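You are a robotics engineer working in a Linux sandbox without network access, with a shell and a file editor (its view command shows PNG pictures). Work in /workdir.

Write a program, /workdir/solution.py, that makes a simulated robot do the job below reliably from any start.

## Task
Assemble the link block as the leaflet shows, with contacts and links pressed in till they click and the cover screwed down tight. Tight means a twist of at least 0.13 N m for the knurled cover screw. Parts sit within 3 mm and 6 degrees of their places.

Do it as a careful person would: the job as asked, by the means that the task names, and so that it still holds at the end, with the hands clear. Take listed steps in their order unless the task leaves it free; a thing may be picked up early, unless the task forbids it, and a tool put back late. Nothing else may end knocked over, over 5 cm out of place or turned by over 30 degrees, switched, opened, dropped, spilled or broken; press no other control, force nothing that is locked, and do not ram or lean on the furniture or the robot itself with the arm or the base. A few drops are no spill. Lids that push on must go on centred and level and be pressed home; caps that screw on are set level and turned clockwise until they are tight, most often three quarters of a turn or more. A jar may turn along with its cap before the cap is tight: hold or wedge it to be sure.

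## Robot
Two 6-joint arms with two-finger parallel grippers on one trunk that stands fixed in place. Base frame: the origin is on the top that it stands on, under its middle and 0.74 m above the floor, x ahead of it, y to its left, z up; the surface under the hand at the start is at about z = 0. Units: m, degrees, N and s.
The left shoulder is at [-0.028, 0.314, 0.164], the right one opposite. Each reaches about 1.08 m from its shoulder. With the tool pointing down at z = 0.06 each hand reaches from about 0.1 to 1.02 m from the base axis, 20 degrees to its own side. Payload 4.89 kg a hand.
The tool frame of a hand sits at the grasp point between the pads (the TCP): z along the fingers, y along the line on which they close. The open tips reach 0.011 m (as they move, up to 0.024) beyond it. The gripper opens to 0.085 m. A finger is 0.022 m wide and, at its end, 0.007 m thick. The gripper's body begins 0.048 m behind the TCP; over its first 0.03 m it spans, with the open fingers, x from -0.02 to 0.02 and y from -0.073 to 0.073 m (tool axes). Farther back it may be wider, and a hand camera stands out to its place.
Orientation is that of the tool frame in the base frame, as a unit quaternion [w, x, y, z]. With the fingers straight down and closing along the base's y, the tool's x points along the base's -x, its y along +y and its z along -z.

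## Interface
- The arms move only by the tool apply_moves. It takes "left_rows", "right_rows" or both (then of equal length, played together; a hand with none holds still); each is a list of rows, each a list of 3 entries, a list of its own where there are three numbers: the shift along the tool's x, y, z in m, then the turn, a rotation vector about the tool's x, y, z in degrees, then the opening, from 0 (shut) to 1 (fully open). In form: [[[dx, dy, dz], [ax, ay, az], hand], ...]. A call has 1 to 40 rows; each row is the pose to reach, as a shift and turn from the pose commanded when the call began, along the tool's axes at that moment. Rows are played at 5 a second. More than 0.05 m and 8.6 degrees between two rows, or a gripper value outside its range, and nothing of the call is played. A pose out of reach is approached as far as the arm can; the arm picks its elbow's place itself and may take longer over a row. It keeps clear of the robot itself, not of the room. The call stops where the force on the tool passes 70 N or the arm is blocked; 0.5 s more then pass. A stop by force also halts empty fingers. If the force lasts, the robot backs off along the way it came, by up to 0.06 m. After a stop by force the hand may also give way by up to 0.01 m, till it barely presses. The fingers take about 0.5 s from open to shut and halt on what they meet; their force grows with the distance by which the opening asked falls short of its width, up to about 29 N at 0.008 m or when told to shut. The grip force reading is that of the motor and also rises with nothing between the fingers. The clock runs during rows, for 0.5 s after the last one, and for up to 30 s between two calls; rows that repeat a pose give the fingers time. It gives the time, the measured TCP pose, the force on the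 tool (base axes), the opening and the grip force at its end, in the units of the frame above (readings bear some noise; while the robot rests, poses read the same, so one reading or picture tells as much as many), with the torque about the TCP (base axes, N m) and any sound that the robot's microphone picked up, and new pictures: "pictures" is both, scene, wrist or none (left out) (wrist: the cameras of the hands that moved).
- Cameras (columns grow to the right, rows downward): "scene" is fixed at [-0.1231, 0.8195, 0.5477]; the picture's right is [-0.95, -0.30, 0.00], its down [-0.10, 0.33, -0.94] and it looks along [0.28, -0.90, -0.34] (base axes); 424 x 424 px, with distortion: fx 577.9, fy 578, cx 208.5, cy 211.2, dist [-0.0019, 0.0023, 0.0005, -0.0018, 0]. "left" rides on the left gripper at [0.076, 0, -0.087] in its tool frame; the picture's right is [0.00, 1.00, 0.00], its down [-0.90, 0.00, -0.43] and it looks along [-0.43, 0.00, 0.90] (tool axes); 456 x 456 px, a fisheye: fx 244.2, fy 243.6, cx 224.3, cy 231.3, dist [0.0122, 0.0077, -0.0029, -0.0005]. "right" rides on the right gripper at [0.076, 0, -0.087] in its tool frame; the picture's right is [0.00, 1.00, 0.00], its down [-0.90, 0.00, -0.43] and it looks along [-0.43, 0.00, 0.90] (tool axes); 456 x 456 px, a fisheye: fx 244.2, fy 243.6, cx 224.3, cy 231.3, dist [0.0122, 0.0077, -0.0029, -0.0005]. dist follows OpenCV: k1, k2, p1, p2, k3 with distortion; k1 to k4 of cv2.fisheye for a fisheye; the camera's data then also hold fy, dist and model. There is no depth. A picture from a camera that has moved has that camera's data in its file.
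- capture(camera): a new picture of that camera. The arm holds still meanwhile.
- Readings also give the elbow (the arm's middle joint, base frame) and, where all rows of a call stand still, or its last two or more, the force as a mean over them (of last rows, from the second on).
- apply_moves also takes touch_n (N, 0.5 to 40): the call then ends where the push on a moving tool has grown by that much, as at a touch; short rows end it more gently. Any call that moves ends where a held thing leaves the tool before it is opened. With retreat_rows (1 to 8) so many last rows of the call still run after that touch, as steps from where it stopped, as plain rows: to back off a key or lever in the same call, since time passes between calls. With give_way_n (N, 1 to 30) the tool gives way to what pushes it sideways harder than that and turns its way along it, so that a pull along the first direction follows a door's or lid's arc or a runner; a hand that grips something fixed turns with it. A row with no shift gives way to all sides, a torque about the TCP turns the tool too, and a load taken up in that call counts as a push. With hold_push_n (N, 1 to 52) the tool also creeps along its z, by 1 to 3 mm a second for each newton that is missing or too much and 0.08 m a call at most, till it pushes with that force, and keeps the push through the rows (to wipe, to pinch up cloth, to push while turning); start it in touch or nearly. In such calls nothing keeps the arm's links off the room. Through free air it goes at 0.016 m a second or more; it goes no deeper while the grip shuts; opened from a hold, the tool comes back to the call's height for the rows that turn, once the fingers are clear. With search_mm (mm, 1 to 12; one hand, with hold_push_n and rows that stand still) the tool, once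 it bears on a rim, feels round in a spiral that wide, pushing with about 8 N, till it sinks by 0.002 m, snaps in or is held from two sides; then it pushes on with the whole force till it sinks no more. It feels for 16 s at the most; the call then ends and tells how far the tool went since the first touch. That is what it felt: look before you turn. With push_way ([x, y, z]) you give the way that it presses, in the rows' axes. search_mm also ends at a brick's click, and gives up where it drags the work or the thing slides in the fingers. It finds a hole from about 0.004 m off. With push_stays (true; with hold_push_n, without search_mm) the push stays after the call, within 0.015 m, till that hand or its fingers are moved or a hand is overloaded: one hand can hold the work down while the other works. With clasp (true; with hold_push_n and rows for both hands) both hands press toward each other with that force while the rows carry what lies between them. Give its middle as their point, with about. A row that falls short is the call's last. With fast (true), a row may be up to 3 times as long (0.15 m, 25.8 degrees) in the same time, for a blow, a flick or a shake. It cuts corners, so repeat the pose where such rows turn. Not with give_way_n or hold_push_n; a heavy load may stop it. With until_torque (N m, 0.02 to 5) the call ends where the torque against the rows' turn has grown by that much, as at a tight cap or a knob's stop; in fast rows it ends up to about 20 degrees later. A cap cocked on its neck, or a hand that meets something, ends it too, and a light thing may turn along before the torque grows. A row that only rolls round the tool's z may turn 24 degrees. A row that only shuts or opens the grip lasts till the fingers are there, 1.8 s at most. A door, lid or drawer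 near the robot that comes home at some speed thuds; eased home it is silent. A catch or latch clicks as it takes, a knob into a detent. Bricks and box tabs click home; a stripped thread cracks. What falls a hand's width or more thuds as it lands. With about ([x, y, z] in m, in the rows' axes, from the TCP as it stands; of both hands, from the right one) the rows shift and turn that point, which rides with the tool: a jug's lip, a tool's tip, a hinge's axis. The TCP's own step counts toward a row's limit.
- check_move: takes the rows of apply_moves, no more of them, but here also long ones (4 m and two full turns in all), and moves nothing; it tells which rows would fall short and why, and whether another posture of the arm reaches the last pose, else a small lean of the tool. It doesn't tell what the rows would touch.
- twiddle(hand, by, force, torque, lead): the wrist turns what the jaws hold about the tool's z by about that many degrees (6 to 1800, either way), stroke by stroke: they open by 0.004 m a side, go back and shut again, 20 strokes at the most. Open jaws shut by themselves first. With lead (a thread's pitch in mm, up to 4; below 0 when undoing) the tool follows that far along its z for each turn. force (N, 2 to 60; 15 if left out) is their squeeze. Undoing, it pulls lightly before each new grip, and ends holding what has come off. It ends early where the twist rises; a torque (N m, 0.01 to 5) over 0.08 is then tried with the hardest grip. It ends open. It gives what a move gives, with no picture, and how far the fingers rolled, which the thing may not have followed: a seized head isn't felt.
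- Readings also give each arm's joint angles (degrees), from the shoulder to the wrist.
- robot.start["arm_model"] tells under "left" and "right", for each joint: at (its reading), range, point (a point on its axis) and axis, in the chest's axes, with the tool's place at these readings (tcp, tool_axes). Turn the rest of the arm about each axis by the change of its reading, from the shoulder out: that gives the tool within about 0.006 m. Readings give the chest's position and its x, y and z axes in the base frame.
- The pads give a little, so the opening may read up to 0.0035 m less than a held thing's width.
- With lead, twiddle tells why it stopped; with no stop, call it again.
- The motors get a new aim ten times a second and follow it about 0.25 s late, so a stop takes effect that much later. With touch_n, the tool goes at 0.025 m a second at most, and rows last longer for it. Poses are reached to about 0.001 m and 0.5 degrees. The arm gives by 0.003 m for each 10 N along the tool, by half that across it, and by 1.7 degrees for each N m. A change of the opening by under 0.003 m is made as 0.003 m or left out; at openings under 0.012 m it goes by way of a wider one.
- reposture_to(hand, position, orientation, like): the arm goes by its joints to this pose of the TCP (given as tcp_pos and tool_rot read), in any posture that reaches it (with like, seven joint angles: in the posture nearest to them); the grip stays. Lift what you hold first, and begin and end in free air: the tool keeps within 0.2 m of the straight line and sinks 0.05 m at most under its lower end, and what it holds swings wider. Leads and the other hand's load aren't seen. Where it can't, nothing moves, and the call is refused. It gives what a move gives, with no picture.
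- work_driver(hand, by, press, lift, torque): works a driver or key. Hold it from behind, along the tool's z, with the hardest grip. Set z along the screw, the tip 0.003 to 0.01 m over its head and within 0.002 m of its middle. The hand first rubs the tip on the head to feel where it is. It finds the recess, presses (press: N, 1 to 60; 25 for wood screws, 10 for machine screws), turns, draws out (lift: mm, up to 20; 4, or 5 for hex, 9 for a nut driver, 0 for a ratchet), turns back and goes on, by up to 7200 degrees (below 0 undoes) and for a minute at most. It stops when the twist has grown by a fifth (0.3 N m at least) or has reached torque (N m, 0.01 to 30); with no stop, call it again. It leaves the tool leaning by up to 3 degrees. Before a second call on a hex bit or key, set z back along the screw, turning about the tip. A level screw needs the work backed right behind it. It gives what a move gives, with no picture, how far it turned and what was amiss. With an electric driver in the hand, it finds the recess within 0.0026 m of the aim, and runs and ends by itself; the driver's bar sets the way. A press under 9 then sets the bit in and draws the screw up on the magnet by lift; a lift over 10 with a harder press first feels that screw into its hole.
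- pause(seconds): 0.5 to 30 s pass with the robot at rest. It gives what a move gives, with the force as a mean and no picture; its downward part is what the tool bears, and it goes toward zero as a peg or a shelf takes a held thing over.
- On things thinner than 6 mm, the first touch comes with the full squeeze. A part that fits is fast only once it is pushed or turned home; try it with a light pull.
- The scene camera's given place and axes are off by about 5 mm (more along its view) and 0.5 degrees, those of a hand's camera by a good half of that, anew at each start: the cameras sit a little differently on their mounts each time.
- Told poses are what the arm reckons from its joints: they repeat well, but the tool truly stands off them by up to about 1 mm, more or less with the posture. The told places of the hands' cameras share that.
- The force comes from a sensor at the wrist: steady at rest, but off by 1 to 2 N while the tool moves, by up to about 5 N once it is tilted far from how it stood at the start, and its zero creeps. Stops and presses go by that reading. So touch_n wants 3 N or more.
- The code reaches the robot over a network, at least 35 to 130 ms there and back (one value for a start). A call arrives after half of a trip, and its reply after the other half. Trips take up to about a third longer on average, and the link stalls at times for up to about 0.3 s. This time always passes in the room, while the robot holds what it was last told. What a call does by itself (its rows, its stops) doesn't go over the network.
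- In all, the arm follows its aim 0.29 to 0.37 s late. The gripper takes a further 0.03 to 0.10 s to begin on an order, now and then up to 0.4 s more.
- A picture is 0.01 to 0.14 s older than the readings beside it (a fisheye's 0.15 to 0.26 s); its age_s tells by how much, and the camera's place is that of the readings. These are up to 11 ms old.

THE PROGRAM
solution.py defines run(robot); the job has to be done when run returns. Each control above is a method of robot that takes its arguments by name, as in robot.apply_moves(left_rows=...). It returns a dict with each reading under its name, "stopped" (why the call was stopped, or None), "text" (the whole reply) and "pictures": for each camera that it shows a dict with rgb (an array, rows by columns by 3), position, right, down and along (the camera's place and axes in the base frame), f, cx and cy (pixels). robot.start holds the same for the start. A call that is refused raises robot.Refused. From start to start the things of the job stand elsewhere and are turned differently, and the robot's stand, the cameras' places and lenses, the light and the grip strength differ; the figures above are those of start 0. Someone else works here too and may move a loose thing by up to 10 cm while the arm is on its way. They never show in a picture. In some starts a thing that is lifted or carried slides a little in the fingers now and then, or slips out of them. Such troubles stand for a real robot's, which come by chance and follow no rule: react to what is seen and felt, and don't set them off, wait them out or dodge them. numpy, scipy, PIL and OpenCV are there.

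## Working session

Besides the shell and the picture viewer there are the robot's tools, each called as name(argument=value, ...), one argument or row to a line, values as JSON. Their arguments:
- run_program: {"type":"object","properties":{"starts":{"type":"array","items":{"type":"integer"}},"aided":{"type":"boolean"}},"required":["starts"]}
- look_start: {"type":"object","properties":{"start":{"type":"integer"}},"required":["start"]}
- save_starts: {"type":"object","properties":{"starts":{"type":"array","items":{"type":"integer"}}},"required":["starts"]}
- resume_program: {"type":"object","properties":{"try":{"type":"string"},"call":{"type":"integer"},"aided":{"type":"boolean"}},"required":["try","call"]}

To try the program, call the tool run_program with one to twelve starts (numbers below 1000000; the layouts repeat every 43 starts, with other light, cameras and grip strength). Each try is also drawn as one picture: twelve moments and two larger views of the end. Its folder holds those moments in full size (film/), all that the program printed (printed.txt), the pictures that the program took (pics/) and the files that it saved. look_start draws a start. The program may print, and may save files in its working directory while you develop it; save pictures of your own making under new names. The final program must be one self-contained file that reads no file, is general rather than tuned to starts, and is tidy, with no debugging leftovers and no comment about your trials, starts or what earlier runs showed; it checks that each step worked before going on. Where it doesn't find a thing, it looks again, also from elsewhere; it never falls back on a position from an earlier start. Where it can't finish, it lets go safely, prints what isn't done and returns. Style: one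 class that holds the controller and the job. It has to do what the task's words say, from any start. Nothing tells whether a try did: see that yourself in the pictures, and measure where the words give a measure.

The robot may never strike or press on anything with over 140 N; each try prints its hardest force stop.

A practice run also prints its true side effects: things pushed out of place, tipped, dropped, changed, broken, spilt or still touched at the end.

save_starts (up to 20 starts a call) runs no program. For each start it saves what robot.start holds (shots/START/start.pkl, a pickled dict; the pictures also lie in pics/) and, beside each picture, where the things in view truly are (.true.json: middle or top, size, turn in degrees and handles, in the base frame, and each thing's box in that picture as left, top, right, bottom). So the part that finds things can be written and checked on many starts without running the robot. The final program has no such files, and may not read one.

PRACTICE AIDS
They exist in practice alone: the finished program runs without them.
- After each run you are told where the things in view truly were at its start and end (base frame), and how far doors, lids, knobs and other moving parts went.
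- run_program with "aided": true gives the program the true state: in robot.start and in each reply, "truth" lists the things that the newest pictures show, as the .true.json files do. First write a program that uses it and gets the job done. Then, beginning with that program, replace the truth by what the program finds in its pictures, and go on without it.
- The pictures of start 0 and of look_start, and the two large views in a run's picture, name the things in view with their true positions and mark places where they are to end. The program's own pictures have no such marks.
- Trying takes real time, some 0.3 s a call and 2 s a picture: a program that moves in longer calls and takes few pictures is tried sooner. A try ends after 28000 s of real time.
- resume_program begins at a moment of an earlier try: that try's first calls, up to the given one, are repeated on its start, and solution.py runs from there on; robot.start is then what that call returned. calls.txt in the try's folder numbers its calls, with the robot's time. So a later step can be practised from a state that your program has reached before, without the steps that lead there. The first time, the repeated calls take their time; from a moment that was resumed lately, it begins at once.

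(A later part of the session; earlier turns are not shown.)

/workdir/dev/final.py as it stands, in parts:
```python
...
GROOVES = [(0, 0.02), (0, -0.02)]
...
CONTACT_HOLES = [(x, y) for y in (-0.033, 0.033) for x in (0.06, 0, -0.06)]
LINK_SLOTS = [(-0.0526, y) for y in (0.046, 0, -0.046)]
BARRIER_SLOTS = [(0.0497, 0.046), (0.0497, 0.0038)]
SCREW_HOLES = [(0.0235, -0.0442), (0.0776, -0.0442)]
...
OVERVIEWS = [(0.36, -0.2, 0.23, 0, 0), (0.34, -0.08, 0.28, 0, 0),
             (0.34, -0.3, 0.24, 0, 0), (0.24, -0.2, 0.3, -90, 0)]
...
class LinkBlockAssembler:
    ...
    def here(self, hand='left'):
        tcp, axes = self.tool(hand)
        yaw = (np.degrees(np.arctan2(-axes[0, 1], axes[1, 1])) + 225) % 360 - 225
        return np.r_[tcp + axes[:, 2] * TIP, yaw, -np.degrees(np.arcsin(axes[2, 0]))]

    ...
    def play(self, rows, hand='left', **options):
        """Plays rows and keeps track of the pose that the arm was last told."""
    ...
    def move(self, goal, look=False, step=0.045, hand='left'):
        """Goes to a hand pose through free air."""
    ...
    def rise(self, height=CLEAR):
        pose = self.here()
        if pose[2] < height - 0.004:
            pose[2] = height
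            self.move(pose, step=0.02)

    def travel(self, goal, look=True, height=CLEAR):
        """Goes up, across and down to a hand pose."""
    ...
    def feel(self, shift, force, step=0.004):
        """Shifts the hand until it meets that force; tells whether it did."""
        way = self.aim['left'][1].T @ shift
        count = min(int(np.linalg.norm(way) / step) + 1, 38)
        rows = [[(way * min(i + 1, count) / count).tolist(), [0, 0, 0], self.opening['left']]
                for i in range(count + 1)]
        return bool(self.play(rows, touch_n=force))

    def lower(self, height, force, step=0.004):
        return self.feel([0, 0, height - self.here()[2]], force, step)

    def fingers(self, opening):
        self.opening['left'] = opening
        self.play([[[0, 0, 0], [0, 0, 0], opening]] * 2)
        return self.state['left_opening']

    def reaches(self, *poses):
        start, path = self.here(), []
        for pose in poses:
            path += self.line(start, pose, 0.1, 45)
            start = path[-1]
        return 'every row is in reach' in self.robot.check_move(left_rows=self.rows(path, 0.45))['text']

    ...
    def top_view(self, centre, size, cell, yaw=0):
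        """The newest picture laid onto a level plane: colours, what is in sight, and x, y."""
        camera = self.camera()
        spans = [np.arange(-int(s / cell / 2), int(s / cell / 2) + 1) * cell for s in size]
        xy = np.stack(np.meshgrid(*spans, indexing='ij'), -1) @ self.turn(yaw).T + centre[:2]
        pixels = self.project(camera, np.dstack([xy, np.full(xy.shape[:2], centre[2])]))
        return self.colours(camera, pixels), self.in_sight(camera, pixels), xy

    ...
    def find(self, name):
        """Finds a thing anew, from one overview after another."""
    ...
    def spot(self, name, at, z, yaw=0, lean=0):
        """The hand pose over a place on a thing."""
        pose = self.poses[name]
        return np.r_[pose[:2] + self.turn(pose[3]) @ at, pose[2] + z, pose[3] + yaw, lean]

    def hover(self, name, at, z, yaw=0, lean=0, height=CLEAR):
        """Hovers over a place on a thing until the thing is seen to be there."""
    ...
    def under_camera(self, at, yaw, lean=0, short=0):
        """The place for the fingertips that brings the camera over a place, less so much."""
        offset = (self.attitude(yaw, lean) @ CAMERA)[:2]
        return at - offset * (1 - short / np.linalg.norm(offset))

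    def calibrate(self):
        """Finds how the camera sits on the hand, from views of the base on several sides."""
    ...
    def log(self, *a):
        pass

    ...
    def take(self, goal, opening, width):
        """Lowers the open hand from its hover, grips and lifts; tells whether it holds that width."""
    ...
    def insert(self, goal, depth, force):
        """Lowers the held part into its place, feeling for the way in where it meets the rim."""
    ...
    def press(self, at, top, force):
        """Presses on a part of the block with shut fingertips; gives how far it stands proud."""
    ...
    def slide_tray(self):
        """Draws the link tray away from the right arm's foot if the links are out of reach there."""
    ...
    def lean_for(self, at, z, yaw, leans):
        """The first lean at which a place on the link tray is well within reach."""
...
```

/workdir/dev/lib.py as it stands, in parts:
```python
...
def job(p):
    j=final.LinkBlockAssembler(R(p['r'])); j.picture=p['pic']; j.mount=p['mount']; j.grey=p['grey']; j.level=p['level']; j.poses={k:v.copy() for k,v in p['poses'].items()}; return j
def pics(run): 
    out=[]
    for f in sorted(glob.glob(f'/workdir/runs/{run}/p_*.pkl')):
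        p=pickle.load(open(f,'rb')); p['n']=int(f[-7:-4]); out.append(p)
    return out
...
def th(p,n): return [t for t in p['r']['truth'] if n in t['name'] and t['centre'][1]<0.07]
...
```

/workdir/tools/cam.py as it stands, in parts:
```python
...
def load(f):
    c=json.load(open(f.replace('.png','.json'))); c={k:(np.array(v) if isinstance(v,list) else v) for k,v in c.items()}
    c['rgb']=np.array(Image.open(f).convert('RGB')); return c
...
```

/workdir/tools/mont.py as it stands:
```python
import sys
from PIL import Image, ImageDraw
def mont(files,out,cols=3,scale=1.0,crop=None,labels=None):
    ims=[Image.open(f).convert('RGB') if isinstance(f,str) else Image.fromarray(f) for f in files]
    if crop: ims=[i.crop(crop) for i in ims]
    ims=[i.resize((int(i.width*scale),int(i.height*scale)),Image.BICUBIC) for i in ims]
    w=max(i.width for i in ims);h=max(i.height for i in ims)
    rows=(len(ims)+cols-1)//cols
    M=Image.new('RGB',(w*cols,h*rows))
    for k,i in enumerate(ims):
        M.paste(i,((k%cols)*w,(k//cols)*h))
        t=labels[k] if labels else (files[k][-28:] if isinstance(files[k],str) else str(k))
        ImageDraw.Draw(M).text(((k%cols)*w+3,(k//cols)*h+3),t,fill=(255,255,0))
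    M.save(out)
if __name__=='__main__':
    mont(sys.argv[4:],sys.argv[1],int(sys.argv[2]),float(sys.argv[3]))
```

```bash
cd /workdir && python3 - <<'E'
import sys; sys.path.insert(0,'/workdir/dev')
from lib import *
for s in (2,10,11,13,14):
    P=pics(f'021_start{s}')
    print(s,[(p['n'],[t['tilt'] for t in th(p,'barrier') if 0.04<t['centre'][2]<0.05]) for p in P if p['n']>170])
E
for s in 2 11 13 14; do echo "== $s"; grep -h ">> press" runs/021_start$s/log.txt | awk '{printf "%.1f/%d ", $3*1000,$4} END{print ""}'; grep -h "search_mm" runs/021_start$s/log.txt | awk '{printf "%s ", $3} END{print ""}' | sed 's/insert<fit_//g; s/<g//g'; grep -h "heard.*pop" runs/021_start$s/log.txt | awk '{printf "%s %s ", $1,$3} END{print ""}'; done; awk '/fit_barrier/{f=1} /fit_cover/{f=0} f' runs/021_start2/log.txt | cut -c1-330 | sed -n 8,20p
```

```text
2 [(173, []), (180, []), (192, []), (199, []), (212, [6]), (219, [6]), (228, [6, 0]), (230, [6, 0]), (231, [6, 0]), (237, [6, 0]), (238, [6, 0]), (246, [6, 0]), (253, [6, 0]), (258, [6, 0]), (271, [6, 0]), (278, [6, 0]), (283, [6, 0]), (294, [6, 0])]
10 [(174, []), (181, []), (194, [4]), (201, [4]), (211, [4, 0]), (213, [4, 0]), (214, [4, 0]), (220, [4, 0]), (221, [4, 0]), (228, [4, 0]), (235, [4, 0]), (240, [4, 0]), (253, [6, 0]), (260, [6, 0])]
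11 [(180, []), (187, []), (199, []), (206, []), (219, [5]), (226, [5]), (235, [5, 0]), (237, [5, 0]), (238, [5, 0]), (244, [5, 0]), (245, [5, 0]), (253, [6, 0]), (260, [6, 0]), (265, [6, 0]), (278, [6, 0]), (285, [6, 0]), (290, [6, 0]), (301, [6, 0])]
13 [(173, []), (180, []), (192, []), (199, []), (211, [6]), (218, [6]), (227, [6, 0]), (229, [6, 0]), (230, [6, 0]), (236, [6, 0]), (237, [6, 0]), (245, [6, 0]), (252, [6, 0]), (258, [6, 0]), (271, [6, 0]), (278, [6, 0]), (283, [6, 0]), (294, [6, 0])]
14 [(179, []), (186, []), (198, []), (205, []), (218, [0]), (225, [0]), (234, [0, 0]), (236, [0, 0]), (237, [0, 0]), (243, [0, 0]), (244, [0, 0]), (251, [0, 0]), (258, [0, 0]), (263, [0, 0]), (276, [0, 0]), (283, [0, 0]), (288, [0, 0]), (299, [0, 0])]
== 2
0.7/1 0.6/1 1.0/1 1.3/1 0.3/1 0.6/1 1.1/1 1.2/1 1.1/1 -0.0/1 0.4/1 0.1/1 0.2/1 
contact contact contact contact barrier cover 

== 11
-0.2/1 -0.0/1 0.1/1 -0.3/1 0.4/1 -0.2/1 0.1/1 0.3/1 0.2/1 -0.3/1 0.2/1 0.0/1 -0.2/1 
contact contact contact contact barrier cover 

== 13
0.4/1 -0.9/1 -0.1/1 0.1/1 -0.1/1 -0.1/1 0.3/1 0.6/1 0.2/1 -0.0/1 0.4/1 -0.0/1 -0.1/1 
contact link cover screw 

== 14
0.1/1 -0.2/1 0.0/1 -0.3/1 -0.3/1 0.4/1 0.4/1 0.2/1 -1.4/1 -0.4/1 -0.2/1 -0.2/1 
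contact contact link barrier 

      held white phase barrier [1.4 0.1 6.5] yaw -99. tilt 0.
   >> confirm base [ 0.3415 -0.2501 -0.0002 -9.3632] 0.3651
#200 t395.8 move<insert<fit_barrier [ 344.7 -230.5   65.3] F [ 0.9 -0.1  0.2] o 0.0759 27.5  
#201 t397.4 feel<lower<insert [ 345.1 -231.8   58.4] F [ 1.4 -1.4  0.7] o 0.0759 27.9 {'touch_n': 5} ["stopped in row 5 (left hand): TOUCH"]
#202 t401.4 insert<fit_barrier<g [ 345.2 -231.    52.1] F [1.1 0.6 1.3] o 0.0759 27.4 {'hold_push_n': 9, 'search_mm': 5, 'push_way': [0.007165597129759139, 0.0008244138557555896, 0.9999739869414447]} ['the left tool went since the first touch: [0.0002, -0.0002, -0.0065]', 'stopped in row 3 (left hand): it sank and bears again, o
   >> insert [ 0.0004 -0.0007  0.0003 -0.1311 -0.6596] 1.
#203 t402.7 fingers<fit_barrier<g [ 345.2 -231.    52.1] F [0.9 0.  0.2] o 0.0849 0.1  
#204 t404.1 move<rise<fit_barrier [ 345.1 -230.7   89.7] F [ 0.4  0.  -0.8] o 0.0849 0.  
#205 t405.2 move<press<fit_barrier [ 345.1 -230.    79.1] F [1.1 0.  0.6] o 0. 22.8  
#206 t407.8 feel<lower<press [ 344.8 -230.6   66.8] F [1.3 0.1 1.4] o 0. 18.4 {'touch_n': 5} ["stopped in row 10 (left hand): TOUCH"]
   >> press -0. 1.
#207 t409.1 move<press<fit_barrier [ 344.7 -230.4   78.9] F [ 1.2  0.  -0.7] o 0. 22.9  
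#208 check left hand would fall short: row 5 (row 5: joint 3 at its end (1 is at the shoulder); short by 0.036 m and 0.0 
```

```bash
cd /workdir && cat >> dev/tail.py <<'E'
def _restore(j, run, n):
    import glob
    f = [f for f in sorted(glob.glob(f'/workdir/runs/{run}/p_*.pkl')) if int(f[-7:-4]) <= n][-1]
    p = _pk.load(open(f, 'rb')); j.mount, j.grey, j.level, j.poses = p['mount'], p['grey'], p['level'], p['poses']
def _truth(j, name):
    r = j.robot.capture(camera='left')
    return [t for t in r['truth'] if name in t['name'] and t['centre'][1] < 0.1]
E
cat > dev/entry2.py <<'E'
def DEV_ENTRY(j):
    _restore(j, '021_start13', 200)
    def show(k): print(k, (j.here() * [1e3, 1e3, 1e3, 1, 1]).round(1), j.state['left_force'], [(t['centre'], t['tilt']) for t in _truth(j, 'barrier') if t['centre'][2] > 0.04])
    show('in'); j.fingers(1); show('open'); j.rise(0.09); show('rise')
    j.press(GROOVES[0], 0.067, 5); show('press')
E
grep -n "fingers<fit_barrier" runs/021_start13/log.txt | head -1 | cut -c1-100; cat dev/final.py dev/tail.py dev/entry2.py > solution.py; ls runs/021_start13 | grep -v pkl; sed -n 198,204p runs/021_start13/calls.txt | cut -c1-120
```

```text
271:#202 t386.8 fingers<fit_barrier<g [ 330.7 -218.5   52.4] F [-0.2 -0.2 -0.3] o 0.0852 0.1  
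calls.txt
film
film.png
log.txt
pics
printed.txt
solution.py
198 380.6 s apply_moves
199 382.0 s apply_moves
200 383.6 s apply_moves
201 385.5 s apply_moves
202 386.8 s apply_moves
203 388.1 s apply_moves
204 389.2 s apply_moves
```

resume_program(
  try="021_start13",
  call=201,
  aided=true,
)

```text
start 13: the program ran to its end; ended at 386 s after 1 calls; force stops 0; side effects: linkblock barrier0 is still touched; picture: runs/022_start13/film.png
truly, at the start (base frame, m): blue contact base middle [0.33, -0.244, 0.036], turned -95.0 degrees; white phase barrier middle [0.387, -0.393, 0.027], turned -98.0 degrees; white phase barrier middle [0.381, -0.435, 0.027], turned -98.0 degrees; amber clear cover middle [0.179, -0.212, 0.032], turned -93.0 degrees; heavy fork contact middle [0.274, -0.006, 0.024], turned -61.0 degrees; heavy fork contact middle [0.264, -0.071, 0.024], turned -120.0 degrees; heavy fork contact middle [0.334, -0.015, 0.024], turned -88.0 degrees; heavy fork contact middle [0.324, -0.08, 0.024], turned -71.0 degrees; heavy fork contact middle [0.393, -0.023, 0.024], turned -77.0 degrees; heavy fork contact middle [0.383, -0.089, 0.024], turned -57.0 degrees; red blade link middle [0.279, -0.425, 0.023], turned -98.0 degrees; yellow blade link middle [0.273, -0.47, 0.023], turned -98.0 degrees; blue blade link middle [0.286, -0.379, 0.023], turned -98.0 degrees; knurled cover screw middle [0.349, -0.479, 0.018], turned 32.0 degrees; knurled cover screw middle [0.402, -0.486, 0.018], turned 53.0 degrees; green kit board middle [0.333, -0.432, 0.008], turned -98.0 degrees
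truly, at the end (base frame, m): blue contact base middle [0.329, -0.239, 0.036], turned -94.0 degrees; white phase barrier middle [0.33, -0.22, 0.046], turned -94.0 degrees; white phase barrier middle [0.381, -0.435, 0.027], turned -98.0 degrees; amber clear cover middle [0.179, -0.212, 0.032], turned -93.0 degrees; heavy fork contact middle [0.304, -0.278, 0.031], turned -94.0 degrees; heavy fork contact middle [0.348, -0.281, 0.031], turned -93.0 degrees; heavy fork contact middle [0.307, -0.238, 0.031], turned -94.0 degrees; heavy fork contact middle [0.351, -0.241, 0.031], turned -93.0 degrees; heavy fork contact middle [0.31, -0.198, 0.031], turned -94.0 degrees; heavy fork contact middle [0.354, -0.201, 0.031], turned -93.0 degrees; red blade link middle [0.332, -0.199, 0.05], turned -94.0 degrees; yellow blade link middle [0.329, -0.239, 0.05], turned -94.0 degrees; blue blade link middle [0.326, -0.279, 0.05], turned -94.0 degrees; green kit board middle [0.179, -0.212, 0.011], turned -93.0 degrees; green kit board middle [0.329, -0.047, 0.008], turned -99.0 degrees; green kit board middle [0.333, -0.432, 0.008], turned -98.0 degrees
le "solution.py", line 663, in _truth
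    r = j.robot.capture(camera='left')
  File "solution.py", line 640, in call
    q = r['left_tool_rot']; R = Rotation.from_quat([*q[1:], q[0]]).as_matrix(); tip = np.array(r['left_tcp_pos']) + R[:, 2] * TIP
        ~^^^^^^^^^^^^^^^^^
KeyError: 'left_tool_rot'
```

```bash
cd /workdir && python3 - <<'E'
s=open('dev/tail.py').read()
s=s.replace("r = j.robot.capture(camera='left')","j.play([[[0, 0, 0], [0, 0, 0], j.opening['left']]], pictures='wrist'); r = j.state")
open('dev/tail.py','w').write(s)
E
sed -i "s/    _restore(j, '021_start13', 200)/    _restore(j, '021_start13', 200); j.opening['left'] = 0/" dev/entry2.py; cat dev/final.py dev/tail.py dev/entry2.py > solution.py
```

```text
(no output)
```

resume_program(
  try="021_start13",
  call=201,
  aided=true,
)

```text
start 13: the program ran to its end; ended at 397 s after 9 calls; force stops 0; side effects: none; picture: runs/023_start13/film.png
truly, at the start (base frame, m): blue contact base middle [0.33, -0.244, 0.036], turned -95.0 degrees; white phase barrier middle [0.387, -0.393, 0.027], turned -98.0 degrees; white phase barrier middle [0.381, -0.435, 0.027], turned -98.0 degrees; amber clear cover middle [0.179, -0.212, 0.032], turned -93.0 degrees; heavy fork contact middle [0.274, -0.006, 0.024], turned -61.0 degrees; heavy fork contact middle [0.264, -0.071, 0.024], turned -120.0 degrees; heavy fork contact middle [0.334, -0.015, 0.024], turned -88.0 degrees; heavy fork contact middle [0.324, -0.08, 0.024], turned -71.0 degrees; heavy fork contact middle [0.393, -0.023, 0.024], turned -77.0 degrees; heavy fork contact middle [0.383, -0.089, 0.024], turned -57.0 degrees; red blade link middle [0.279, -0.425, 0.023], turned -98.0 degrees; yellow blade link middle [0.273, -0.47, 0.023], turned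 -98.0 degrees; blue blade link middle [0.286, -0.379, 0.023], turned -98.0 degrees; knurled cover screw middle [0.349, -0.479, 0.018], turned 32.0 degrees; knurled cover screw middle [0.402, -0.486, 0.018], turned 53.0 degrees; green kit board middle [0.333, -0.432, 0.008], turned -98.0 degrees
truly, at the end (base frame, m): blue contact base middle [0.329, -0.239, 0.036], turned -94.0 degrees; white phase barrier middle [0.331, -0.218, 0.046], turned -94.0 degrees; white phase barrier middle [0.381, -0.435, 0.027], turned -98.0 degrees; amber clear cover middle [0.179, -0.212, 0.032], turned -93.0 degrees; heavy fork contact middle [0.304, -0.278, 0.031], turned -94.0 degrees; heavy fork contact middle [0.348, -0.281, 0.031], turned -93.0 degrees; heavy fork contact middle [0.307, -0.238, 0.031], turned -94.0 degrees; heavy fork contact middle [0.351, -0.241, 0.031], turned -93.0 degrees; heavy fork contact middle [0.31, -0.198, 0.031], turned -94.0 degrees; heavy fork contact middle [0.354, -0.201, 0.031], turned -93.0 degrees; red blade link middle [0.332, -0.199, 0.05], turned -94.0 degrees; yellow blade link middle [0.329, -0.239, 0.05], turned -94.0 degrees; blue blade link middle [0.326, -0.279, 0.05], turned -94.0 degrees; knurled cover screw middle [0.348, -0.479, 0.018], turned 32.0 degrees; green kit board middle [0.179, -0.212, 0.011], turned -93.0 degrees; green kit board middle [0.329, -0.047, 0.008], turned -99.0 degrees
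in [ 3.307e+02 -2.186e+02  5.220e+01 -9.350e+01 -1.000e-01] [-0.7, -0.2, 0.6] [([0.33, -0.22, 0.046], 0)]
open [ 3.308e+02 -2.185e+02  5.220e+01 -9.350e+01 -1.000e-01] [-0.6, -0.2, 0.0] [([0.331, -0.218, 0.046], 5)]
rise [ 3.307e+02 -2.185e+02  9.000e+01 -9.350e+01 -1.000e-01] [-0.1, -0.4, -1.0] [([0.331, -0.218, 0.046], 5)]
press [ 3.301e+02 -2.169e+02  7.890e+01 -9.350e+01 -1.000e-01] [0.0, -0.3, -0.5] [([0.331, -0.218, 0.046], 5)]
```

```bash
cd /workdir && cat > dev/entry2.py <<'E'
def DEV_ENTRY(j):
    _restore(j, '021_start13', 200); j.opening['left'] = 0
    def tilt(): return [t['tilt'] for t in _truth(j, 'barrier') if t['centre'][2] > 0.04]
    def pinch():
        j.rise(0.09); j.opening['left'] = 0.17
        j.travel(j.spot('base', (0.028, 0.02), 0.085, 0), look=False, height=0.09)
        j.lower(j.level + 0.059, 5); j.fingers(0); a = tilt(); j.fingers(0.17); j.rise(0.085)
        return a + tilt()
    j.fingers(1); j.rise(0.09); j.hover('base', (0, 0), 0.11, -90)
    for depth, lean, way in ((0.052, 0, 'plain'), (0.043, 0, 'plain'), (0.043, 15, 'plain'), (0.043, 0, 'slow'), (0.043, 0, 'plain'), (0.043, 15, 'slow'), (0.052, 15, 'plain')):
        p = pinch()
        j.opening['left'] = 1
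        j.travel(j.spot('base', (0, 0.02), 0.075, -90, lean), look=False, height=0.09)
        j.lower(j.level + depth, 5); j.fingers(0); j.feel([0, 0, 0.003], 10); j.lower(j.level + depth - 0.006, 5, 0.003)
        a = tilt()
        if way == 'slow':
            j.play([[[0, 0, 0], [0, 0, 0], o] for o in (0.82, 0.82, 0.86, 0.86, 0.9, 0.9, 0.94, 0.94, 1, 1)]); j.opening['left'] = 1
        else: j.fingers(1)
        print('pinch', p, depth, lean, way, a, tilt())
    print('pinch', pinch())
E
cat dev/final.py dev/tail.py dev/entry2.py > solution.py; python3 - <<'E'
import sys; sys.path.insert(0,'/workdir/dev')
from lib import *
for s in (2,4,5,6,7,8,9,10):
    p=pics(f'020_start{s}')[-3]
    print(s,[t['tilt'] for t in th(p,'barrier')],end=' ')
print([(s,[round(job(p).here()[4]) for p in pics(f'021_start{s}') if p['r']['left_opening']>0.07 and p['r']['left_finger_force']>10]) for s in (2,10,11,13,14)])
E
```

```text
2 [0, 90] 4 [0, 0] 5 [6, 0] 6 [6, 0] 7 [6, 0] 8 [3, 0] 9 [0, 0] 10 [0, 87] [(2, [0, 10]), (10, [0, 10]), (11, [0, 10]), (13, [0, 10]), (14, [0, 10])]
```

resume_program(
  try="021_start13",
  call=201,
  aided=true,
)

```text
start 13: the program ran to its end; ended at 613 s after 146 calls; force stops 0; side effects: none; picture: runs/024_start13/film.png
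truly, at the start (base frame, m): blue contact base middle [0.33, -0.244, 0.036], turned -95.0 degrees; white phase barrier middle [0.387, -0.393, 0.027], turned -98.0 degrees; white phase barrier middle [0.381, -0.435, 0.027], turned -98.0 degrees; amber clear cover middle [0.179, -0.212, 0.032], turned -93.0 degrees; heavy fork contact middle [0.274, -0.006, 0.024], turned -61.0 degrees; heavy fork contact middle [0.264, -0.071, 0.024], turned -120.0 degrees; heavy fork contact middle [0.334, -0.015, 0.024], turned -88.0 degrees; heavy fork contact middle [0.324, -0.08, 0.024], turned -71.0 degrees; heavy fork contact middle [0.393, -0.023, 0.024], turned -77.0 degrees; heavy fork contact middle [0.383, -0.089, 0.024], turned -57.0 degrees; red blade link middle [0.279, -0.425, 0.023], turned -98.0 degrees; yellow blade link middle [0.273, -0.47, 0.023], turned -98.0 degrees; blue blade link middle [0.286, -0.379, 0.023], turned -98.0 degrees; knurled cover screw middle [0.349, -0.479, 0.018], turned 32.0 degrees; knurled cover screw middle [0.402, -0.486, 0.018], turned 53.0 degrees; green kit board middle [0.333, -0.432, 0.008], turned -98.0 degrees
truly, at the end (base frame, m): blue contact base middle [0.329, -0.239, 0.036], turned -94.0 degrees; white phase barrier middle [0.331, -0.218, 0.046], turned -94.0 degrees; white phase barrier middle [0.381, -0.435, 0.027], turned -98.0 degrees; amber clear cover middle [0.179, -0.212, 0.032], turned -93.0 degrees; heavy fork contact middle [0.304, -0.278, 0.031], turned -94.0 degrees; heavy fork contact middle [0.348, -0.281, 0.031], turned -93.0 degrees; heavy fork contact middle [0.307, -0.238, 0.031], turned -94.0 degrees; heavy fork contact middle [0.351, -0.241, 0.031], turned -93.0 degrees; heavy fork contact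 middle [0.31, -0.198, 0.031], turned -94.0 degrees; heavy fork contact middle [0.354, -0.201, 0.031], turned -93.0 degrees; red blade link middle [0.332, -0.199, 0.05], turned -94.0 degrees; yellow blade link middle [0.329, -0.239, 0.05], turned -94.0 degrees; blue blade link middle [0.326, -0.279, 0.05], turned -94.0 degrees; knurled cover screw middle [0.348, -0.479, 0.018], turned 32.0 degrees; knurled cover screw middle [0.402, -0.486, 0.018], turned 53.0 degrees; green kit board middle [0.329, -0.047, 0.008], turned -99.0 degrees
pinch [2, 4] 0.052 0 plain [4] [6]
pinch [2, 0] 0.043 0 plain [0] [0]
pinch [2, 3] 0.043 15 plain [3] [3]
pinch [1, 0] 0.043 0 slow [0] [0]
pinch [1, 0] 0.043 0 plain [0] [2]
pinch [2, 0] 0.043 15 slow [0] [0]
pinch [2, 0] 0.052 15 plain [1] [0]
pinch [2, 3]
```

```bash
cd /workdir && cat > dev/entry2.py <<'E'
def DEV_ENTRY(j):
    _restore(j, '021_start13', 200); j.opening['left'] = 0
    rng = np.random.default_rng(1)
    def tilt(): return [t['tilt'] for t in _truth(j, 'barrier') if t['centre'][2] > 0.04][0]
    def pinch():
        j.rise(0.09); j.opening['left'] = 0.17
        j.travel(j.spot('base', (0.028, 0.02), 0.085, 0), look=False, height=0.09)
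        j.lower(j.level + 0.059, 5); j.fingers(0); a = tilt(); j.fingers(0.17); j.rise(0.085)
        return a, tilt()
    j.fingers(1); j.rise(0.09); j.hover('base', (0, 0), 0.11, -90)
    for depth, lean, way in ((0.043, 0, 'plain'), (0.043, 10, 'plain'), (0.043, 0, 'slow'), (0.043, 10, 'slow'), (0.043, 10, 'above')):
        out = []
        for k in range(6):
            for _ in range(3):
                if tilt() <= 1: break
                j.hover('base', (0, 0), 0.11, -90); out.append(('p',) + pinch())
            j.opening['left'] = 1
            j.hover('base', (0, 0.01), 0.11, -90, lean)
            g = j.spot('base', (0, 0.02), depth, -90, lean)
            j.move(g + [0, 0, 0.03, 0, 0]); j.lower(g[2], 5); j.fingers(0); j.feel([0, 0, 0.013], 10)
            j.insert(g + [*rng.normal(0, 0.0005, 2), 0, 0, 0], 0.008, 5)
            a = tilt()
            if way == 'above': j.feel([0, 0, 0.001], 10)
            if way == 'slow':
                j.play([[[0, 0, 0], [0, 0, 0], o] for o in (0.82, 0.82, 0.86, 0.86, 0.9, 0.9, 0.94, 0.94, 1, 1)]); j.opening['left'] = 1
            else: j.fingers(1)
            out.append((a, tilt()))
        print(depth, lean, way, str(out).replace(' ', ''))
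E
cat dev/final.py dev/tail.py dev/entry2.py > solution.py
```

```text
(no output)
```

resume_program(
  try="021_start13",
  call=201,
  aided=true,
)

```text
start 13: the program ran to its end; ended at 1413 s after 611 calls; force stops 0; side effects: none; picture: runs/025_start13/film.png
truly, at the start (base frame, m): blue contact base middle [0.33, -0.244, 0.036], turned -95.0 degrees; white phase barrier middle [0.387, -0.393, 0.027], turned -98.0 degrees; white phase barrier middle [0.381, -0.435, 0.027], turned -98.0 degrees; amber clear cover middle [0.179, -0.212, 0.032], turned -93.0 degrees; heavy fork contact middle [0.274, -0.006, 0.024], turned -61.0 degrees; heavy fork contact middle [0.264, -0.071, 0.024], turned -120.0 degrees; heavy fork contact middle [0.334, -0.015, 0.024], turned -88.0 degrees; heavy fork contact middle [0.324, -0.08, 0.024], turned -71.0 degrees; heavy fork contact middle [0.393, -0.023, 0.024], turned -77.0 degrees; heavy fork contact middle [0.383, -0.089, 0.024], turned -57.0 degrees; red blade link middle [0.279, -0.425, 0.023], turned -98.0 degrees; yellow blade link middle [0.273, -0.47, 0.023], turned -98.0 degrees; blue blade link middle [0.286, -0.379, 0.023], turned -98.0 degrees; knurled cover screw middle [0.349, -0.479, 0.018], turned 32.0 degrees; knurled cover screw middle [0.402, -0.486, 0.018], turned 53.0 degrees; green kit board middle [0.333, -0.432, 0.008], turned -98.0 degrees
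truly, at the end (base frame, m): blue contact base middle [0.326, -0.237, 0.036], turned -93.0 degrees; white phase barrier middle [0.327, -0.218, 0.046], turned -93.0 degrees; white phase barrier middle [0.381, -0.435, 0.027], turned -98.0 degrees; amber clear cover middle [0.179, -0.212, 0.032], turned -93.0 degrees; heavy fork contact middle [0.302, -0.275, 0.031], turned -93.0 degrees; heavy fork contact middle [0.346, -0.278, 0.031], turned -92.0 degrees; heavy fork contact middle [0.304, -0.236, 0.031], turned -93.0 degrees; heavy fork contact middle [0.348, -0.238, 0.031], turned -92.0 degrees; heavy fork contact middle [0.306, -0.196, 0.031], turned -93.0 degrees; heavy fork contact middle [0.35, -0.198, 0.031], turned -92.0 degrees; red blade link middle [0.328, -0.197, 0.05], turned -93.0 degrees; yellow blade link middle [0.326, -0.237, 0.05], turned -93.0 degrees; blue blade link middle [0.324, -0.277, 0.05], turned -93.0 degrees; green kit board middle [0.179, -0.212, 0.011], turned -93.0 degrees; green kit board middle [0.329, -0.047, 0.008], turned -99.0 degrees; green kit board middle [0.333, -0.432, 0.008], turned -98.0 degrees
0.043 0 plain [('p',2,0),(0,0),(1,1),(1,0),(1,0),(0,0),(0,0)]
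0.043 10 plain [(1,0),(0,6),('p',1,0),(0,0),(0,0),(0,0),(0,0)]
0.043 0 slow [(1,0),(0,0),(0,0),(1,6),('p',1,0),(6,6),('p',2,2),('p',2,2),('p',2,2),(3,3)]
0.043 10 slow [('p',2,2),('p',1,0),(0,5),('p',1,4),('p',1,6),('p',2,3),(3,4),('p',1,0),(0,0),(0,2),('p',1,0),(0,5),('p',1,0),(0,0)]
0.043 10 above [(1,2),('p',1,0),(0,0),(0,0),(1,0),(0,0),(0,3)]
```

```bash
cd /workdir && python3 - <<'E'
import glob,re,numpy as np
d={}
for f in sorted(glob.glob('runs/02[01]_*/log.txt'))+sorted(glob.glob('runs/018_*/log.txt')):
    for l in open(f):
        m=re.match(r'\s+held (.*?) \[(.*?)\] yaw (\S+) tilt (\S+)',l)
        if m: d.setdefault((m[1],f[5:8]=='021' and 'barrier' in m[1]),[]).append((f[5:-8],[float(x) for x in m[2].split()],float(m[4])))
for k,v in d.items():
    a=np.array([x[1] for x in v]); med=np.median(a,0)
    print(k,len(v),med,[(x[0],x[1],x[2]) for x in v if (abs(x[1][2]-med[2])>2 or abs(x[1][0]-med[0])>2.5 or x[2]>2)][:14])
E
```

```text
('heavy fork contact', False) 94 [-0.25  0.1   5.9 ] [('020_start2', [2.4, 0.2, 5.6], 1.0), ('020_start5', [2.3, 0.1, 7.3], 1.0), ('021_start15', [-0.6, -0.3, 9.3], 0.0)]
('red blade link', False) 15 [2.4 0.  6.8] [('020_start5', [2.4, 0.0, 12.3], 0.0), ('021_start10', [4.1, 0.0, 9.7], 0.0), ('021_start2', [2.4, -0.0, 4.4], 0.0), ('018_start1', [2.5, 0.3, 10.9], 0.0)]
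('yellow blade link', False) 15 [1.9 0.2 6. ] [('020_start6', [5.2, 0.8, 10.3], 0.0), ('020_start8', [5.0, 0.5, 12.8], 0.0), ('021_start14', [4.1, -0.3, 13.1], 0.0), ('021_start15', [1.9, -0.2, 9.1], 0.0)]
('blue blade link', False) 14 [ 1.7 -0.1  6.4] [('020_start10', [5.9, 0.1, 15.1], 5.0), ('020_start5', [0.9, 0.1, 8.6], 1.0), ('021_start2', [3.1, 0.4, 4.2], 0.0)]
('white phase barrier', False) 32 [ 0.6  -0.1  11.95] [('020_start10', [1.5, 1.3, 9.8], 0.0), ('020_start10', [4.6, 0.3, 9.2], 0.0), ('020_start4', [-2.3, -0.2, 10.6], 0.0), ('020_start9', [3.8, 0.1, 11.6], 0.0), ('018_start1', [0.3, -0.6, 16.5], 0.0), ('018_start1', [0.9, -0.8, 16.5], 1.0), ('018_start1', [0.9, -0.4, 16.3], 0.0), ('018_start1', [0.6, -0.4, 16.3], 0.0), ('018_start1', [-0.0, -0.7, 16.8], 1.0), ('018_start1', [1.0, -0.8, 16.6], 0.0), ('018_start1', [0.6, -0.4, 16.9], 1.0), ('018_start1', [0.7, 0.0, 16.3], 0.0), ('018_start1', [1.0, -0.5, 16.3], 1.0), ('018_start1', [0.1, -0.6, 16.6], 1.0)]
('amber clear cover', False) 27 [-0.4  0.1 -2.6] [('020_start9', [-1.0, 0.1, -0.5], 0.0), ('020_start9', [-0.9, 0.3, -0.5], 0.0)]
('knurled cover screw', False) 57 [0.9 0.1 3.4] [('020_start10', [0.3, 0.3, 2.8], 20.0), ('020_start10', [-0.0, 0.1, 2.5], 20.0), ('020_start10', [-0.4, 0.5, 2.3], 20.0), ('020_start10', [1.0, -0.4, 2.9], 20.0), ('020_start2', [1.9, 0.1, 2.7], 21.0), ('020_start2', [2.0, -0.1, 3.4], 21.0), ('020_start2', [2.7, -0.2, 2.6], 20.0), ('020_start2', [1.8, 0.6, 2.6], 20.0), ('020_start4', [0.1, 0.3, 2.8], 3.0), ('020_start4', [1.4, 1.2, 3.8], 5.0), ('020_start4', [0.3, 0.8, 3.5], 20.0), ('020_start4', [0.9, 0.3, 3.7], 21.0), ('020_start4', [0.8, 0.8, 4.2], 21.0), ('020_start4', [1.4, 0.6, 4.0], 20.0)]
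('white phase barrier', True) 10 [1.1  0.05 6.3 ] [('021_start13', [-1.5, -0.1, 5.6], 0.0)]
```

```bash
cd /workdir && grep -n -B7 "EVENT fit" runs/021_start14/log.txt | cut -c1-200; grep -B5 "EVENT fit" runs/021_start15/log.txt | cut -c1-200;  grep -B4 "EVENT fit" runs/021_start10/log.txt | cut -c1-130
```

```text
80-   >> contact [ 0.2235 -0.0655] -21. 0.8942 [0.     0.0003]
81-#62 t115.1 move<travel<hover [222.9 -65.8  60.2] F [-0.3 -0.3  1.1] o 0.0259 0.1  
82-   >> confirm contact tray [ 0.2833 -0.0327  0.0003 -0.0436] 0.8514
83-#63 t116.2 move<take<fit_contact [222.9 -65.8  60.2] F [-0.1 -0.1  1. ] o 0.0259 0.  
84-#64 t118.7 feel<lower<take [223.7 -65.3  30.5] F [-0.3  0.2  1. ] o 0.0259 0. {'touch_n': 8} 
85-#65 t119.9 fingers<take<fit_contact [223.8 -65.4  30.6] F [0.5 0.1 1.2] o 0.0133 24.1  
86-#66 t121.6 feel<take<fit_contact [223.3 -65.1  50.2] F [-0.3  0.3  0.3] o 0. 19.5 {'touch_n': 15} ['stopped in row 7 (left hand): the held thing left the tool; the commanded pose is now the measure
87:   >> EVENT fit_contact ((-0.06, -0.033), (0.022, -0.04)) LookupError('dropped') [   0.2233   -0.0651    0.0502 -111.0302    0.0945]
   >> confirm link tray [ 0.3182 -0.442   0.0014  4.4779] 0.5962
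#174 t330.2 move<take<fit_link [ 262.2 -400.4   71.3] F [ 1.1 -0.6  0.4] o 0.036 0.  
#175 t333.3 feel<lower<take [ 262.3 -400.4   30.5] F [ 1.1 -0.5  0.6] o 0.036 0.1 {'touch_n': 8} 
#176 t334.6 fingers<take<fit_link [ 262.3 -400.4   30.5] F [ 1.2 -0.2  0.8] o 0.024 40.7  
#177 t336.3 feel<take<fit_link [ 262.1 -400.5   50.5] F [ 1.2 -0.5 -0.5] o 0. 32.8 {'touch_n': 15} ['stopped in row 7 (left hand): the held thing left the tool; the commanded pose is now the measured 
   >> EVENT fit_link ((-0.0526, 0.046), (0, -0.04)) LookupError('dropped') [  0.2621  -0.4005   0.0505 -85.7099  20.0465]
#76 t145.5 feel<lower<take [378.9  10.7  29. ] F [0.5 0.  1.1] o 0.0259 0. {'touch_n': 8} 
#77 t146.8 fingers<take<fit_contact [378.6  10.5  29.1] F [-0.7 -0.4  1.3] o 0.0133 38.1  
#78 t148.9 feel<take<fit_contact [379.2  11.1  48.7] F [ 0.7 -0.6  0.2] o 0.0133 37.7 {'touch_n': 15} 
#79 t150.2 move<rise<take [379.4  10.8 119.1] F [ 0.1 -0.5  0.9] o 0. 30.3  ['stopped in row 4 (left hand): the held thing left th
   >> EVENT fit_contact ((0.06, 0.033), (-0.022, 0.04)) LookupError('dropped') [  0.3794   0.0108   0.1191 -65.5048   0.2547]
--
#105 t196.0 feel<lower<take [259.2   8.8  29.4] F [-0.1 -0.4  1.5] o 0.0259 0.1 {'touch_n': 8} 
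#106 t197.5 fingers<take<fit_contact [259.    8.7  29.4] F [-0.6 -1.8  1.7] o 0.0133 37.4  
#107 t199.6 feel<take<fit_contact [258.9   8.8  48.8] F [0.5 0.2 0.1] o 0.0133 37.6 {'touch_n': 15} 
#108 t200.9 move<rise<take [259.    9.  123.7] F [0.1 0.5 0.2] o 0. 30.1  ['stopped in row 5 (left hand): the held thing left the 
   >> EVENT fit_contact ((-0.06, 0.033), (-0.022, -0.04)) LookupError('dropped') [  0.259    0.009    0.1237 -51.1829   0.2562]
--
#255 t595.8 feel<lower<take [ 401.  -465.1   21.1] F [1.1 0.2 1.4] o 0.036 0.1 {'touch_n': 8} 
#256 t597.1 fingers<take<fit_screw [ 400.9 -465.3   21.6] F [-0.1 -0.3  3. ] o 0.0203 37.7  
#257 t599.0 feel<take<fit_screw [ 400.9 -465.1   41. ] F [0.4 1.1 1.1] o 0.0203 37.4 {'touch_n': 15} 
#258 t600.7 move<rise<take [ 400.9 -464.9  125.4] F [0.3 0.1 0.1] o 0. 30.5  ['stopped in row 6 (left hand): the held thing left t
   >> EVENT fit_screw ((0.0776, -0.0442), (0, -0.07)) LookupError('dropped') [  0.4009  -0.4649   0.1254 -80.5971  20.0264]
```

```bash
cd /workdir && cat > dev/entry2.py <<'E'
def DEV_ENTRY(j):
    _restore(j, '021_start14', 63); j.opening['left'] = 0.3
    j.lower(0.019, 8); j.fingers(0)
    def show(): print((j.here() * 1e3).round()[:3], j.state['left_opening'], [(t['centre'], t['tilt']) for t in _truth(j, 'fork') if np.hypot(*(np.array(t['centre'][:2]) - j.here()[:2])) < 0.03])
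    try:
        j.feel([0, 0, 0.02], 15); show(); j.rise(); show(); show()
    except LookupError: print('dropped'); show()
E
cat dev/final.py dev/tail.py dev/entry2.py > solution.py
```

```text
(no output)
```

resume_program(
  try="021_start14",
  call=63,
  aided=true,
)

```text
start 14: the program ran to its end; ended at 127 s after 7 calls; force stops 0; side effects: linkblock fork1 is still touched; picture: runs/026_start14/film.png
truly, at the start (base frame, m): blue contact base middle [0.386, -0.247, 0.036], turned -96.0 degrees; white phase barrier middle [0.31, -0.399, 0.027], turned -97.0 degrees; white phase barrier middle [0.305, -0.44, 0.027], turned -97.0 degrees; amber clear cover middle [0.207, -0.203, 0.032], turned -85.0 degrees; heavy fork contact middle [0.224, -0.001, 0.024], turned -53.0 degrees; heavy fork contact middle [0.224, -0.067, 0.024], turned -111.0 degrees; heavy fork contact middle [0.284, 0.0, 0.024], turned -80.0 degrees; heavy fork contact middle [0.284, -0.066, 0.024], turned -62.0 degrees; heavy fork contact middle [0.344, 0.0, 0.024], turned -68.0 degrees; heavy fork contact middle [0.344, -0.066, 0.024], turned -48.0 degrees; red blade link middle [0.203, -0.432, 0.023], turned -97.0 degrees; yellow blade link middle [0.198, -0.478, 0.023], turned -97.0 degrees; blue blade link middle [0.209, -0.387, 0.023], turned -97.0 degrees; knurled cover screw middle [0.274, -0.485, 0.018], turned 33.0 degrees; knurled cover screw middle [0.327, -0.491, 0.018], turned 54.0 degrees; link block leaflet middle [0.594, -0.176, 0.133], turned -86.0 degrees
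truly, at the end (base frame, m): blue contact base middle [0.386, -0.247, 0.036], turned -96.0 degrees; white phase barrier middle [0.31, -0.399, 0.027], turned -97.0 degrees; white phase barrier middle [0.305, -0.44, 0.027], turned -97.0 degrees; amber clear cover middle [0.207, -0.203, 0.032], turned -85.0 degrees; heavy fork contact middle [0.224, 0.0, 0.024], turned -53.0 degrees; heavy fork contact middle [0.223, -0.065, 0.116], turned -111.0 degrees; heavy fork contact middle [0.284, 0.0, 0.024], turned -80.0 degrees; heavy fork contact middle [0.408, -0.249, 0.031], turned -97.0 degrees; heavy fork contact middle [0.344, 0.0, 0.024], turned -69.0 degrees; heavy fork contact middle [0.412, -0.209, 0.031], turned -97.0 degrees; red blade link middle [0.203, -0.432, 0.023], turned -97.0 degrees; yellow blade link middle [0.198, -0.478, 0.023], turned -97.0 degrees; blue blade link middle [0.209, -0.387, 0.023], turned -97.0 degrees; knurled cover screw middle [0.274, -0.485, 0.018], turned 33.0 degrees; green kit board middle [0.284, -0.033, 0.008], turned -90.0 degrees; green kit board middle [0.207, -0.203, 0.011], turned -85.0 degrees
[223. -65.  40.] 0.0129 [([0.223, -0.066, 0.03], 1)]
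[224. -64. 125.] 0.0129 [([0.223, -0.065, 0.116], 1)]
[224. -64. 125.] 0.0129 [([0.223, -0.065, 0.116], 1)]
```

```bash
cd /workdir && sed -i "s/'021_start14', 63/'021_start10', 75/" dev/entry2.py && cat dev/final.py dev/tail.py dev/entry2.py > solution.py
```

```text
(no output)
```

resume_program(
  try="021_start10",
  call=75,
  aided=true,
)

```text
start 10: the program ran to its end; ended at 153 s after 6 calls; force stops 0; side effects: none; picture: runs/027_start10/film.png
truly, at the start (base frame, m): blue contact base middle [0.377, -0.238, 0.036], turned -71.0 degrees; white phase barrier middle [0.354, -0.381, 0.027], turned -81.0 degrees; white phase barrier middle [0.361, -0.422, 0.027], turned -81.0 degrees; amber clear cover middle [0.234, -0.25, 0.032], turned -88.0 degrees; heavy fork contact middle [0.256, 0.008, 0.024], turned -53.0 degrees; heavy fork contact middle [0.256, -0.058, 0.024], turned -111.0 degrees; heavy fork contact middle [0.316, 0.008, 0.024], turned -80.0 degrees; heavy fork contact middle [0.316, -0.058, 0.024], turned -62.0 degrees; heavy fork contact middle [0.376, 0.008, 0.024], turned -68.0 degrees; heavy fork contact middle [0.376, -0.058, 0.024], turned -49.0 degrees; red blade link middle [0.261, -0.443, 0.023], turned -81.0 degrees; yellow blade link middle [0.269, -0.488, 0.023], turned -81.0 degrees; blue blade link middle [0.254, -0.397, 0.023], turned -81.0 degrees; knurled cover screw middle [0.343, -0.474, 0.018], turned 49.0 degrees; knurled cover screw middle [0.397, -0.465, 0.018], turned 70.0 degrees; green kit board middle [0.316, -0.025, 0.008], turned -90.0 degrees
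truly, at the end (base frame, m): blue contact base middle [0.377, -0.238, 0.036], turned -71.0 degrees; white phase barrier middle [0.354, -0.381, 0.027], turned -81.0 degrees; white phase barrier middle [0.361, -0.422, 0.027], turned -81.0 degrees; amber clear cover middle [0.234, -0.25, 0.032], turned -88.0 degrees; heavy fork contact middle [0.258, 0.009, 0.024], turned -52.0 degrees; heavy fork contact middle [0.318, 0.01, 0.024], turned -79.0 degrees; heavy fork contact middle [0.398, -0.231, 0.031], turned -71.0 degrees; heavy fork contact middle [0.378, 0.011, 0.024], turned -66.0 degrees; heavy fork contact middle [0.385, -0.193, 0.031], turned -70.0 degrees; red blade link middle [0.261, -0.443, 0.023], turned -81.0 degrees; yellow blade link middle [0.269, -0.488, 0.023], turned -81.0 degrees; blue blade link middle [0.254, -0.397, 0.023], turned -81.0 degrees; green kit board middle [0.318, -0.023, 0.008], turned -89.0 degrees; black pressure gauge middle [0.354, 0.137, 0.041], turned -68.0 degrees; push-in hose tail middle [0.292, 0.137, 0.03], turned 177.0 degrees; push-in hose tail middle [0.354, 0.203, 0.03], turned -177.0 degrees
[378.  11.  39.] 0.0129 [([0.378, 0.012, 0.043], 0)]
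dropped
[378.  12. 102.] 0.0 [([0.378, 0.011, 0.024], 0)]
```

```bash
cd /workdir && python3 - <<'E'
import sys; sys.path.insert(0,'/workdir/dev')
from lib import *
ims=[]
for s,name,k in ((10,'fork',None),(10,'screw',-1),(15,'link',-1)):
    P=pics(f'021_start{s}')
    p=P[k] if k else [q for q in P if abs(job(q).here()[2]-0.16)<0.004][1]
    t=[t for t in th(p,name) if t['tilt']>20][0]; print(t)
    j=job(p); im,_,_=j.top_view(np.array(t['centre']),(0.12,0.12),0.0003)
    ims.append(np.clip(im[::-1,::-1]*150,0,255).astype('uint8'))
mont(ims,'v/a.png',3,1)
E
```

```text
{'name': 'heavy fork contact', 'centre': [0.24, -0.001, 0.023], 'size': [0.016, 0.013, 0.04], 'yaw': -70.0, 'tilt': 90, 'foot_top_z': [0.016, 0.029]}
{'name': 'knurled cover screw', 'centre': [0.377, -0.513, 0.01], 'size': [0.02, 0.02, 0.023], 'yaw': 73.0, 'tilt': 90, 'foot_top_z': [0.0, 0.02]}
{'name': 'blue blade link', 'centre': [0.261, -0.424, 0.023], 'size': [0.014, 0.064, 0.03], 'yaw': -121.0, 'tilt': 90, 'foot_top_z': [0.016, 0.03]}
```

View /workdir/v/a.png

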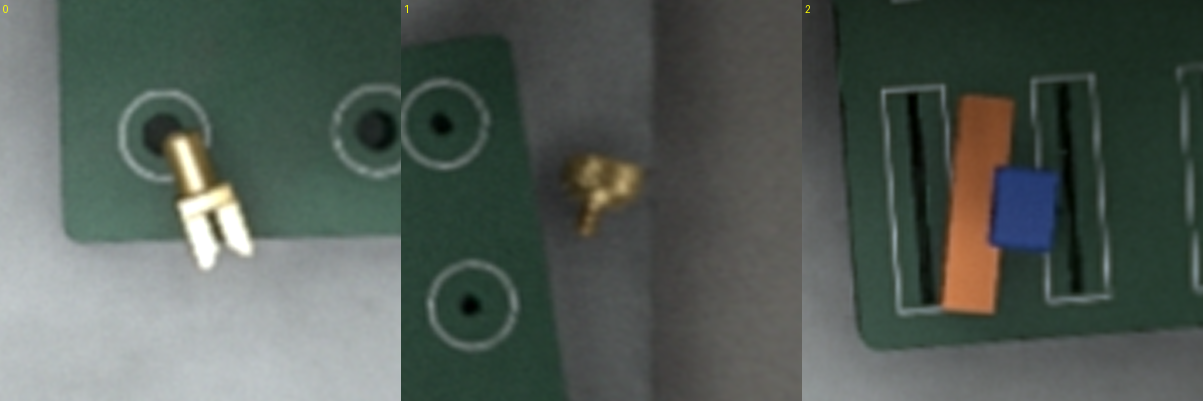

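```bash
cd /workdir && cat > dev/entry3.py <<'E'
def DEV_ENTRY(j):
    rng = np.random.default_rng(int(j.robot.start['left_tcp_pos'][0] * 1e5))
    j.move((0.38, 0.06, 0.25, 0, 0))
    for place in ((0.3, -0.27, 0.38), (0.3, -0.2, 0.64), (0.13, -0.07, 0.62)):
        j.move((*place, 0, 0), hand='right')
    j.calibrate(); j.find('cover'); j.find('contact tray'); j.find('link tray'); j.slide_tray()
    cases = []
    def truth(name): return [t for t in j.state['truth'] if name in t['name'] and t['centre'][1] < 0.1 and 'base' not in t['name']]
    def drop(name, key):
        before = [np.array(t['centre']) for t in (j.travel(j.here() * [1, 1, 0, 1, 1] + [0, 0, 0.125, 0, 0]) or truth(name))]
        h = j.here(); others = [b for b in before if np.linalg.norm(b - h[:3]) > 0.03]
        j.move(h + [*rng.normal(0, 0.003, 2), rng.uniform(-0.05, 0), 0, rng.normal(0, 3)])
        try: j.fingers(min(1, j.state['left_opening'] / 0.085 + 0.2))
        except LookupError: pass
        j.opening['left'] = 0; j.rise(); j.travel(OVERVIEWS[0]); n = [j.robot.n]
        T = truth(name)
        if not T: print('lost', name); return
        t = min(T, key=lambda t: np.hypot(*(np.array(t['centre']) - h[:3])[:2]) + any(np.linalg.norm(t['centre'] - o) < 0.004 for o in others))
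        c = np.array(t['centre'])
        for off in ((-0.06, 0), (0.06, 0), (0, 0.08), (0.1, 0.1), (0.05, 0.15), (0.12, 0.05)):
            g = np.r_[j.under_camera(c[:2] + off, -90, 10), 0.105, -90, 10]; g[0] = min(g[0], 0.42); g[1] = max(g[1], -0.46)
            if len(n) < 4 and j.reaches(g + [0, 0, 0.03, 0, 0], g): j.travel(g, height=0.105); n.append(j.robot.n)
        cases.append(dict(name=name, key=key, truth=t, pics=n, at=h, poses=dict(j.poses))); _pk.dump(cases, open('cases.pkl', 'wb'))
        j.log('CASE', name, str(t), n); print(name[:4], t['centre'][2], t['tilt'], end='; ')
    def pick(tray, at, z, yaw, lean, o, w):
        j.opening['left'] = o; j.hover(tray, at, 0.07, yaw, lean)
        try: return j.take(j.spot(tray, at, z, yaw, lean), o, w)
        except LookupError: return True
    for k in (0, 2, 4):
        j.hover('contact tray', CONTACT_HOLES[k], 0.07, -90); c = j.spot('contact tray', CONTACT_HOLES[k], 0.024)
        t = min(truth('fork'), key=lambda t: np.linalg.norm(t['centre'] - c[:3]))
        if pick('contact tray', CONTACT_HOLES[k], 0.03, t['yaw'] - c[3], 0, 0.3, 0.013): drop('fork', k)
    for k in (0, 1):
        if pick('link tray', SCREW_HOLES[k], 0.0215, -90, j.lean_for(SCREW_HOLES[k], 0.0215, -90, (20, 28)), 0.42, 0.02): drop('screw', k)
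    for k in (0, 2):
        if pick('link tray', LINK_SLOTS[k], 0.025, -90, j.lean_for(LINK_SLOTS[k], 0.029, -90, (20, 28)), 0.42, 0.024): drop('blade', k)
    for k in (0,):
        if pick('link tray', BARRIER_SLOTS[k], 0.024, -90, 10, 1, 0.076): drop('barrier', k)
    if pick('cover', (0, 0), 0.029, 0, 0, 0.4, 0.018): drop('clear cover', 0)
E
cat dev/final.py dev/tail.py dev/entry3.py > solution.py
```

```text
(no output)
```

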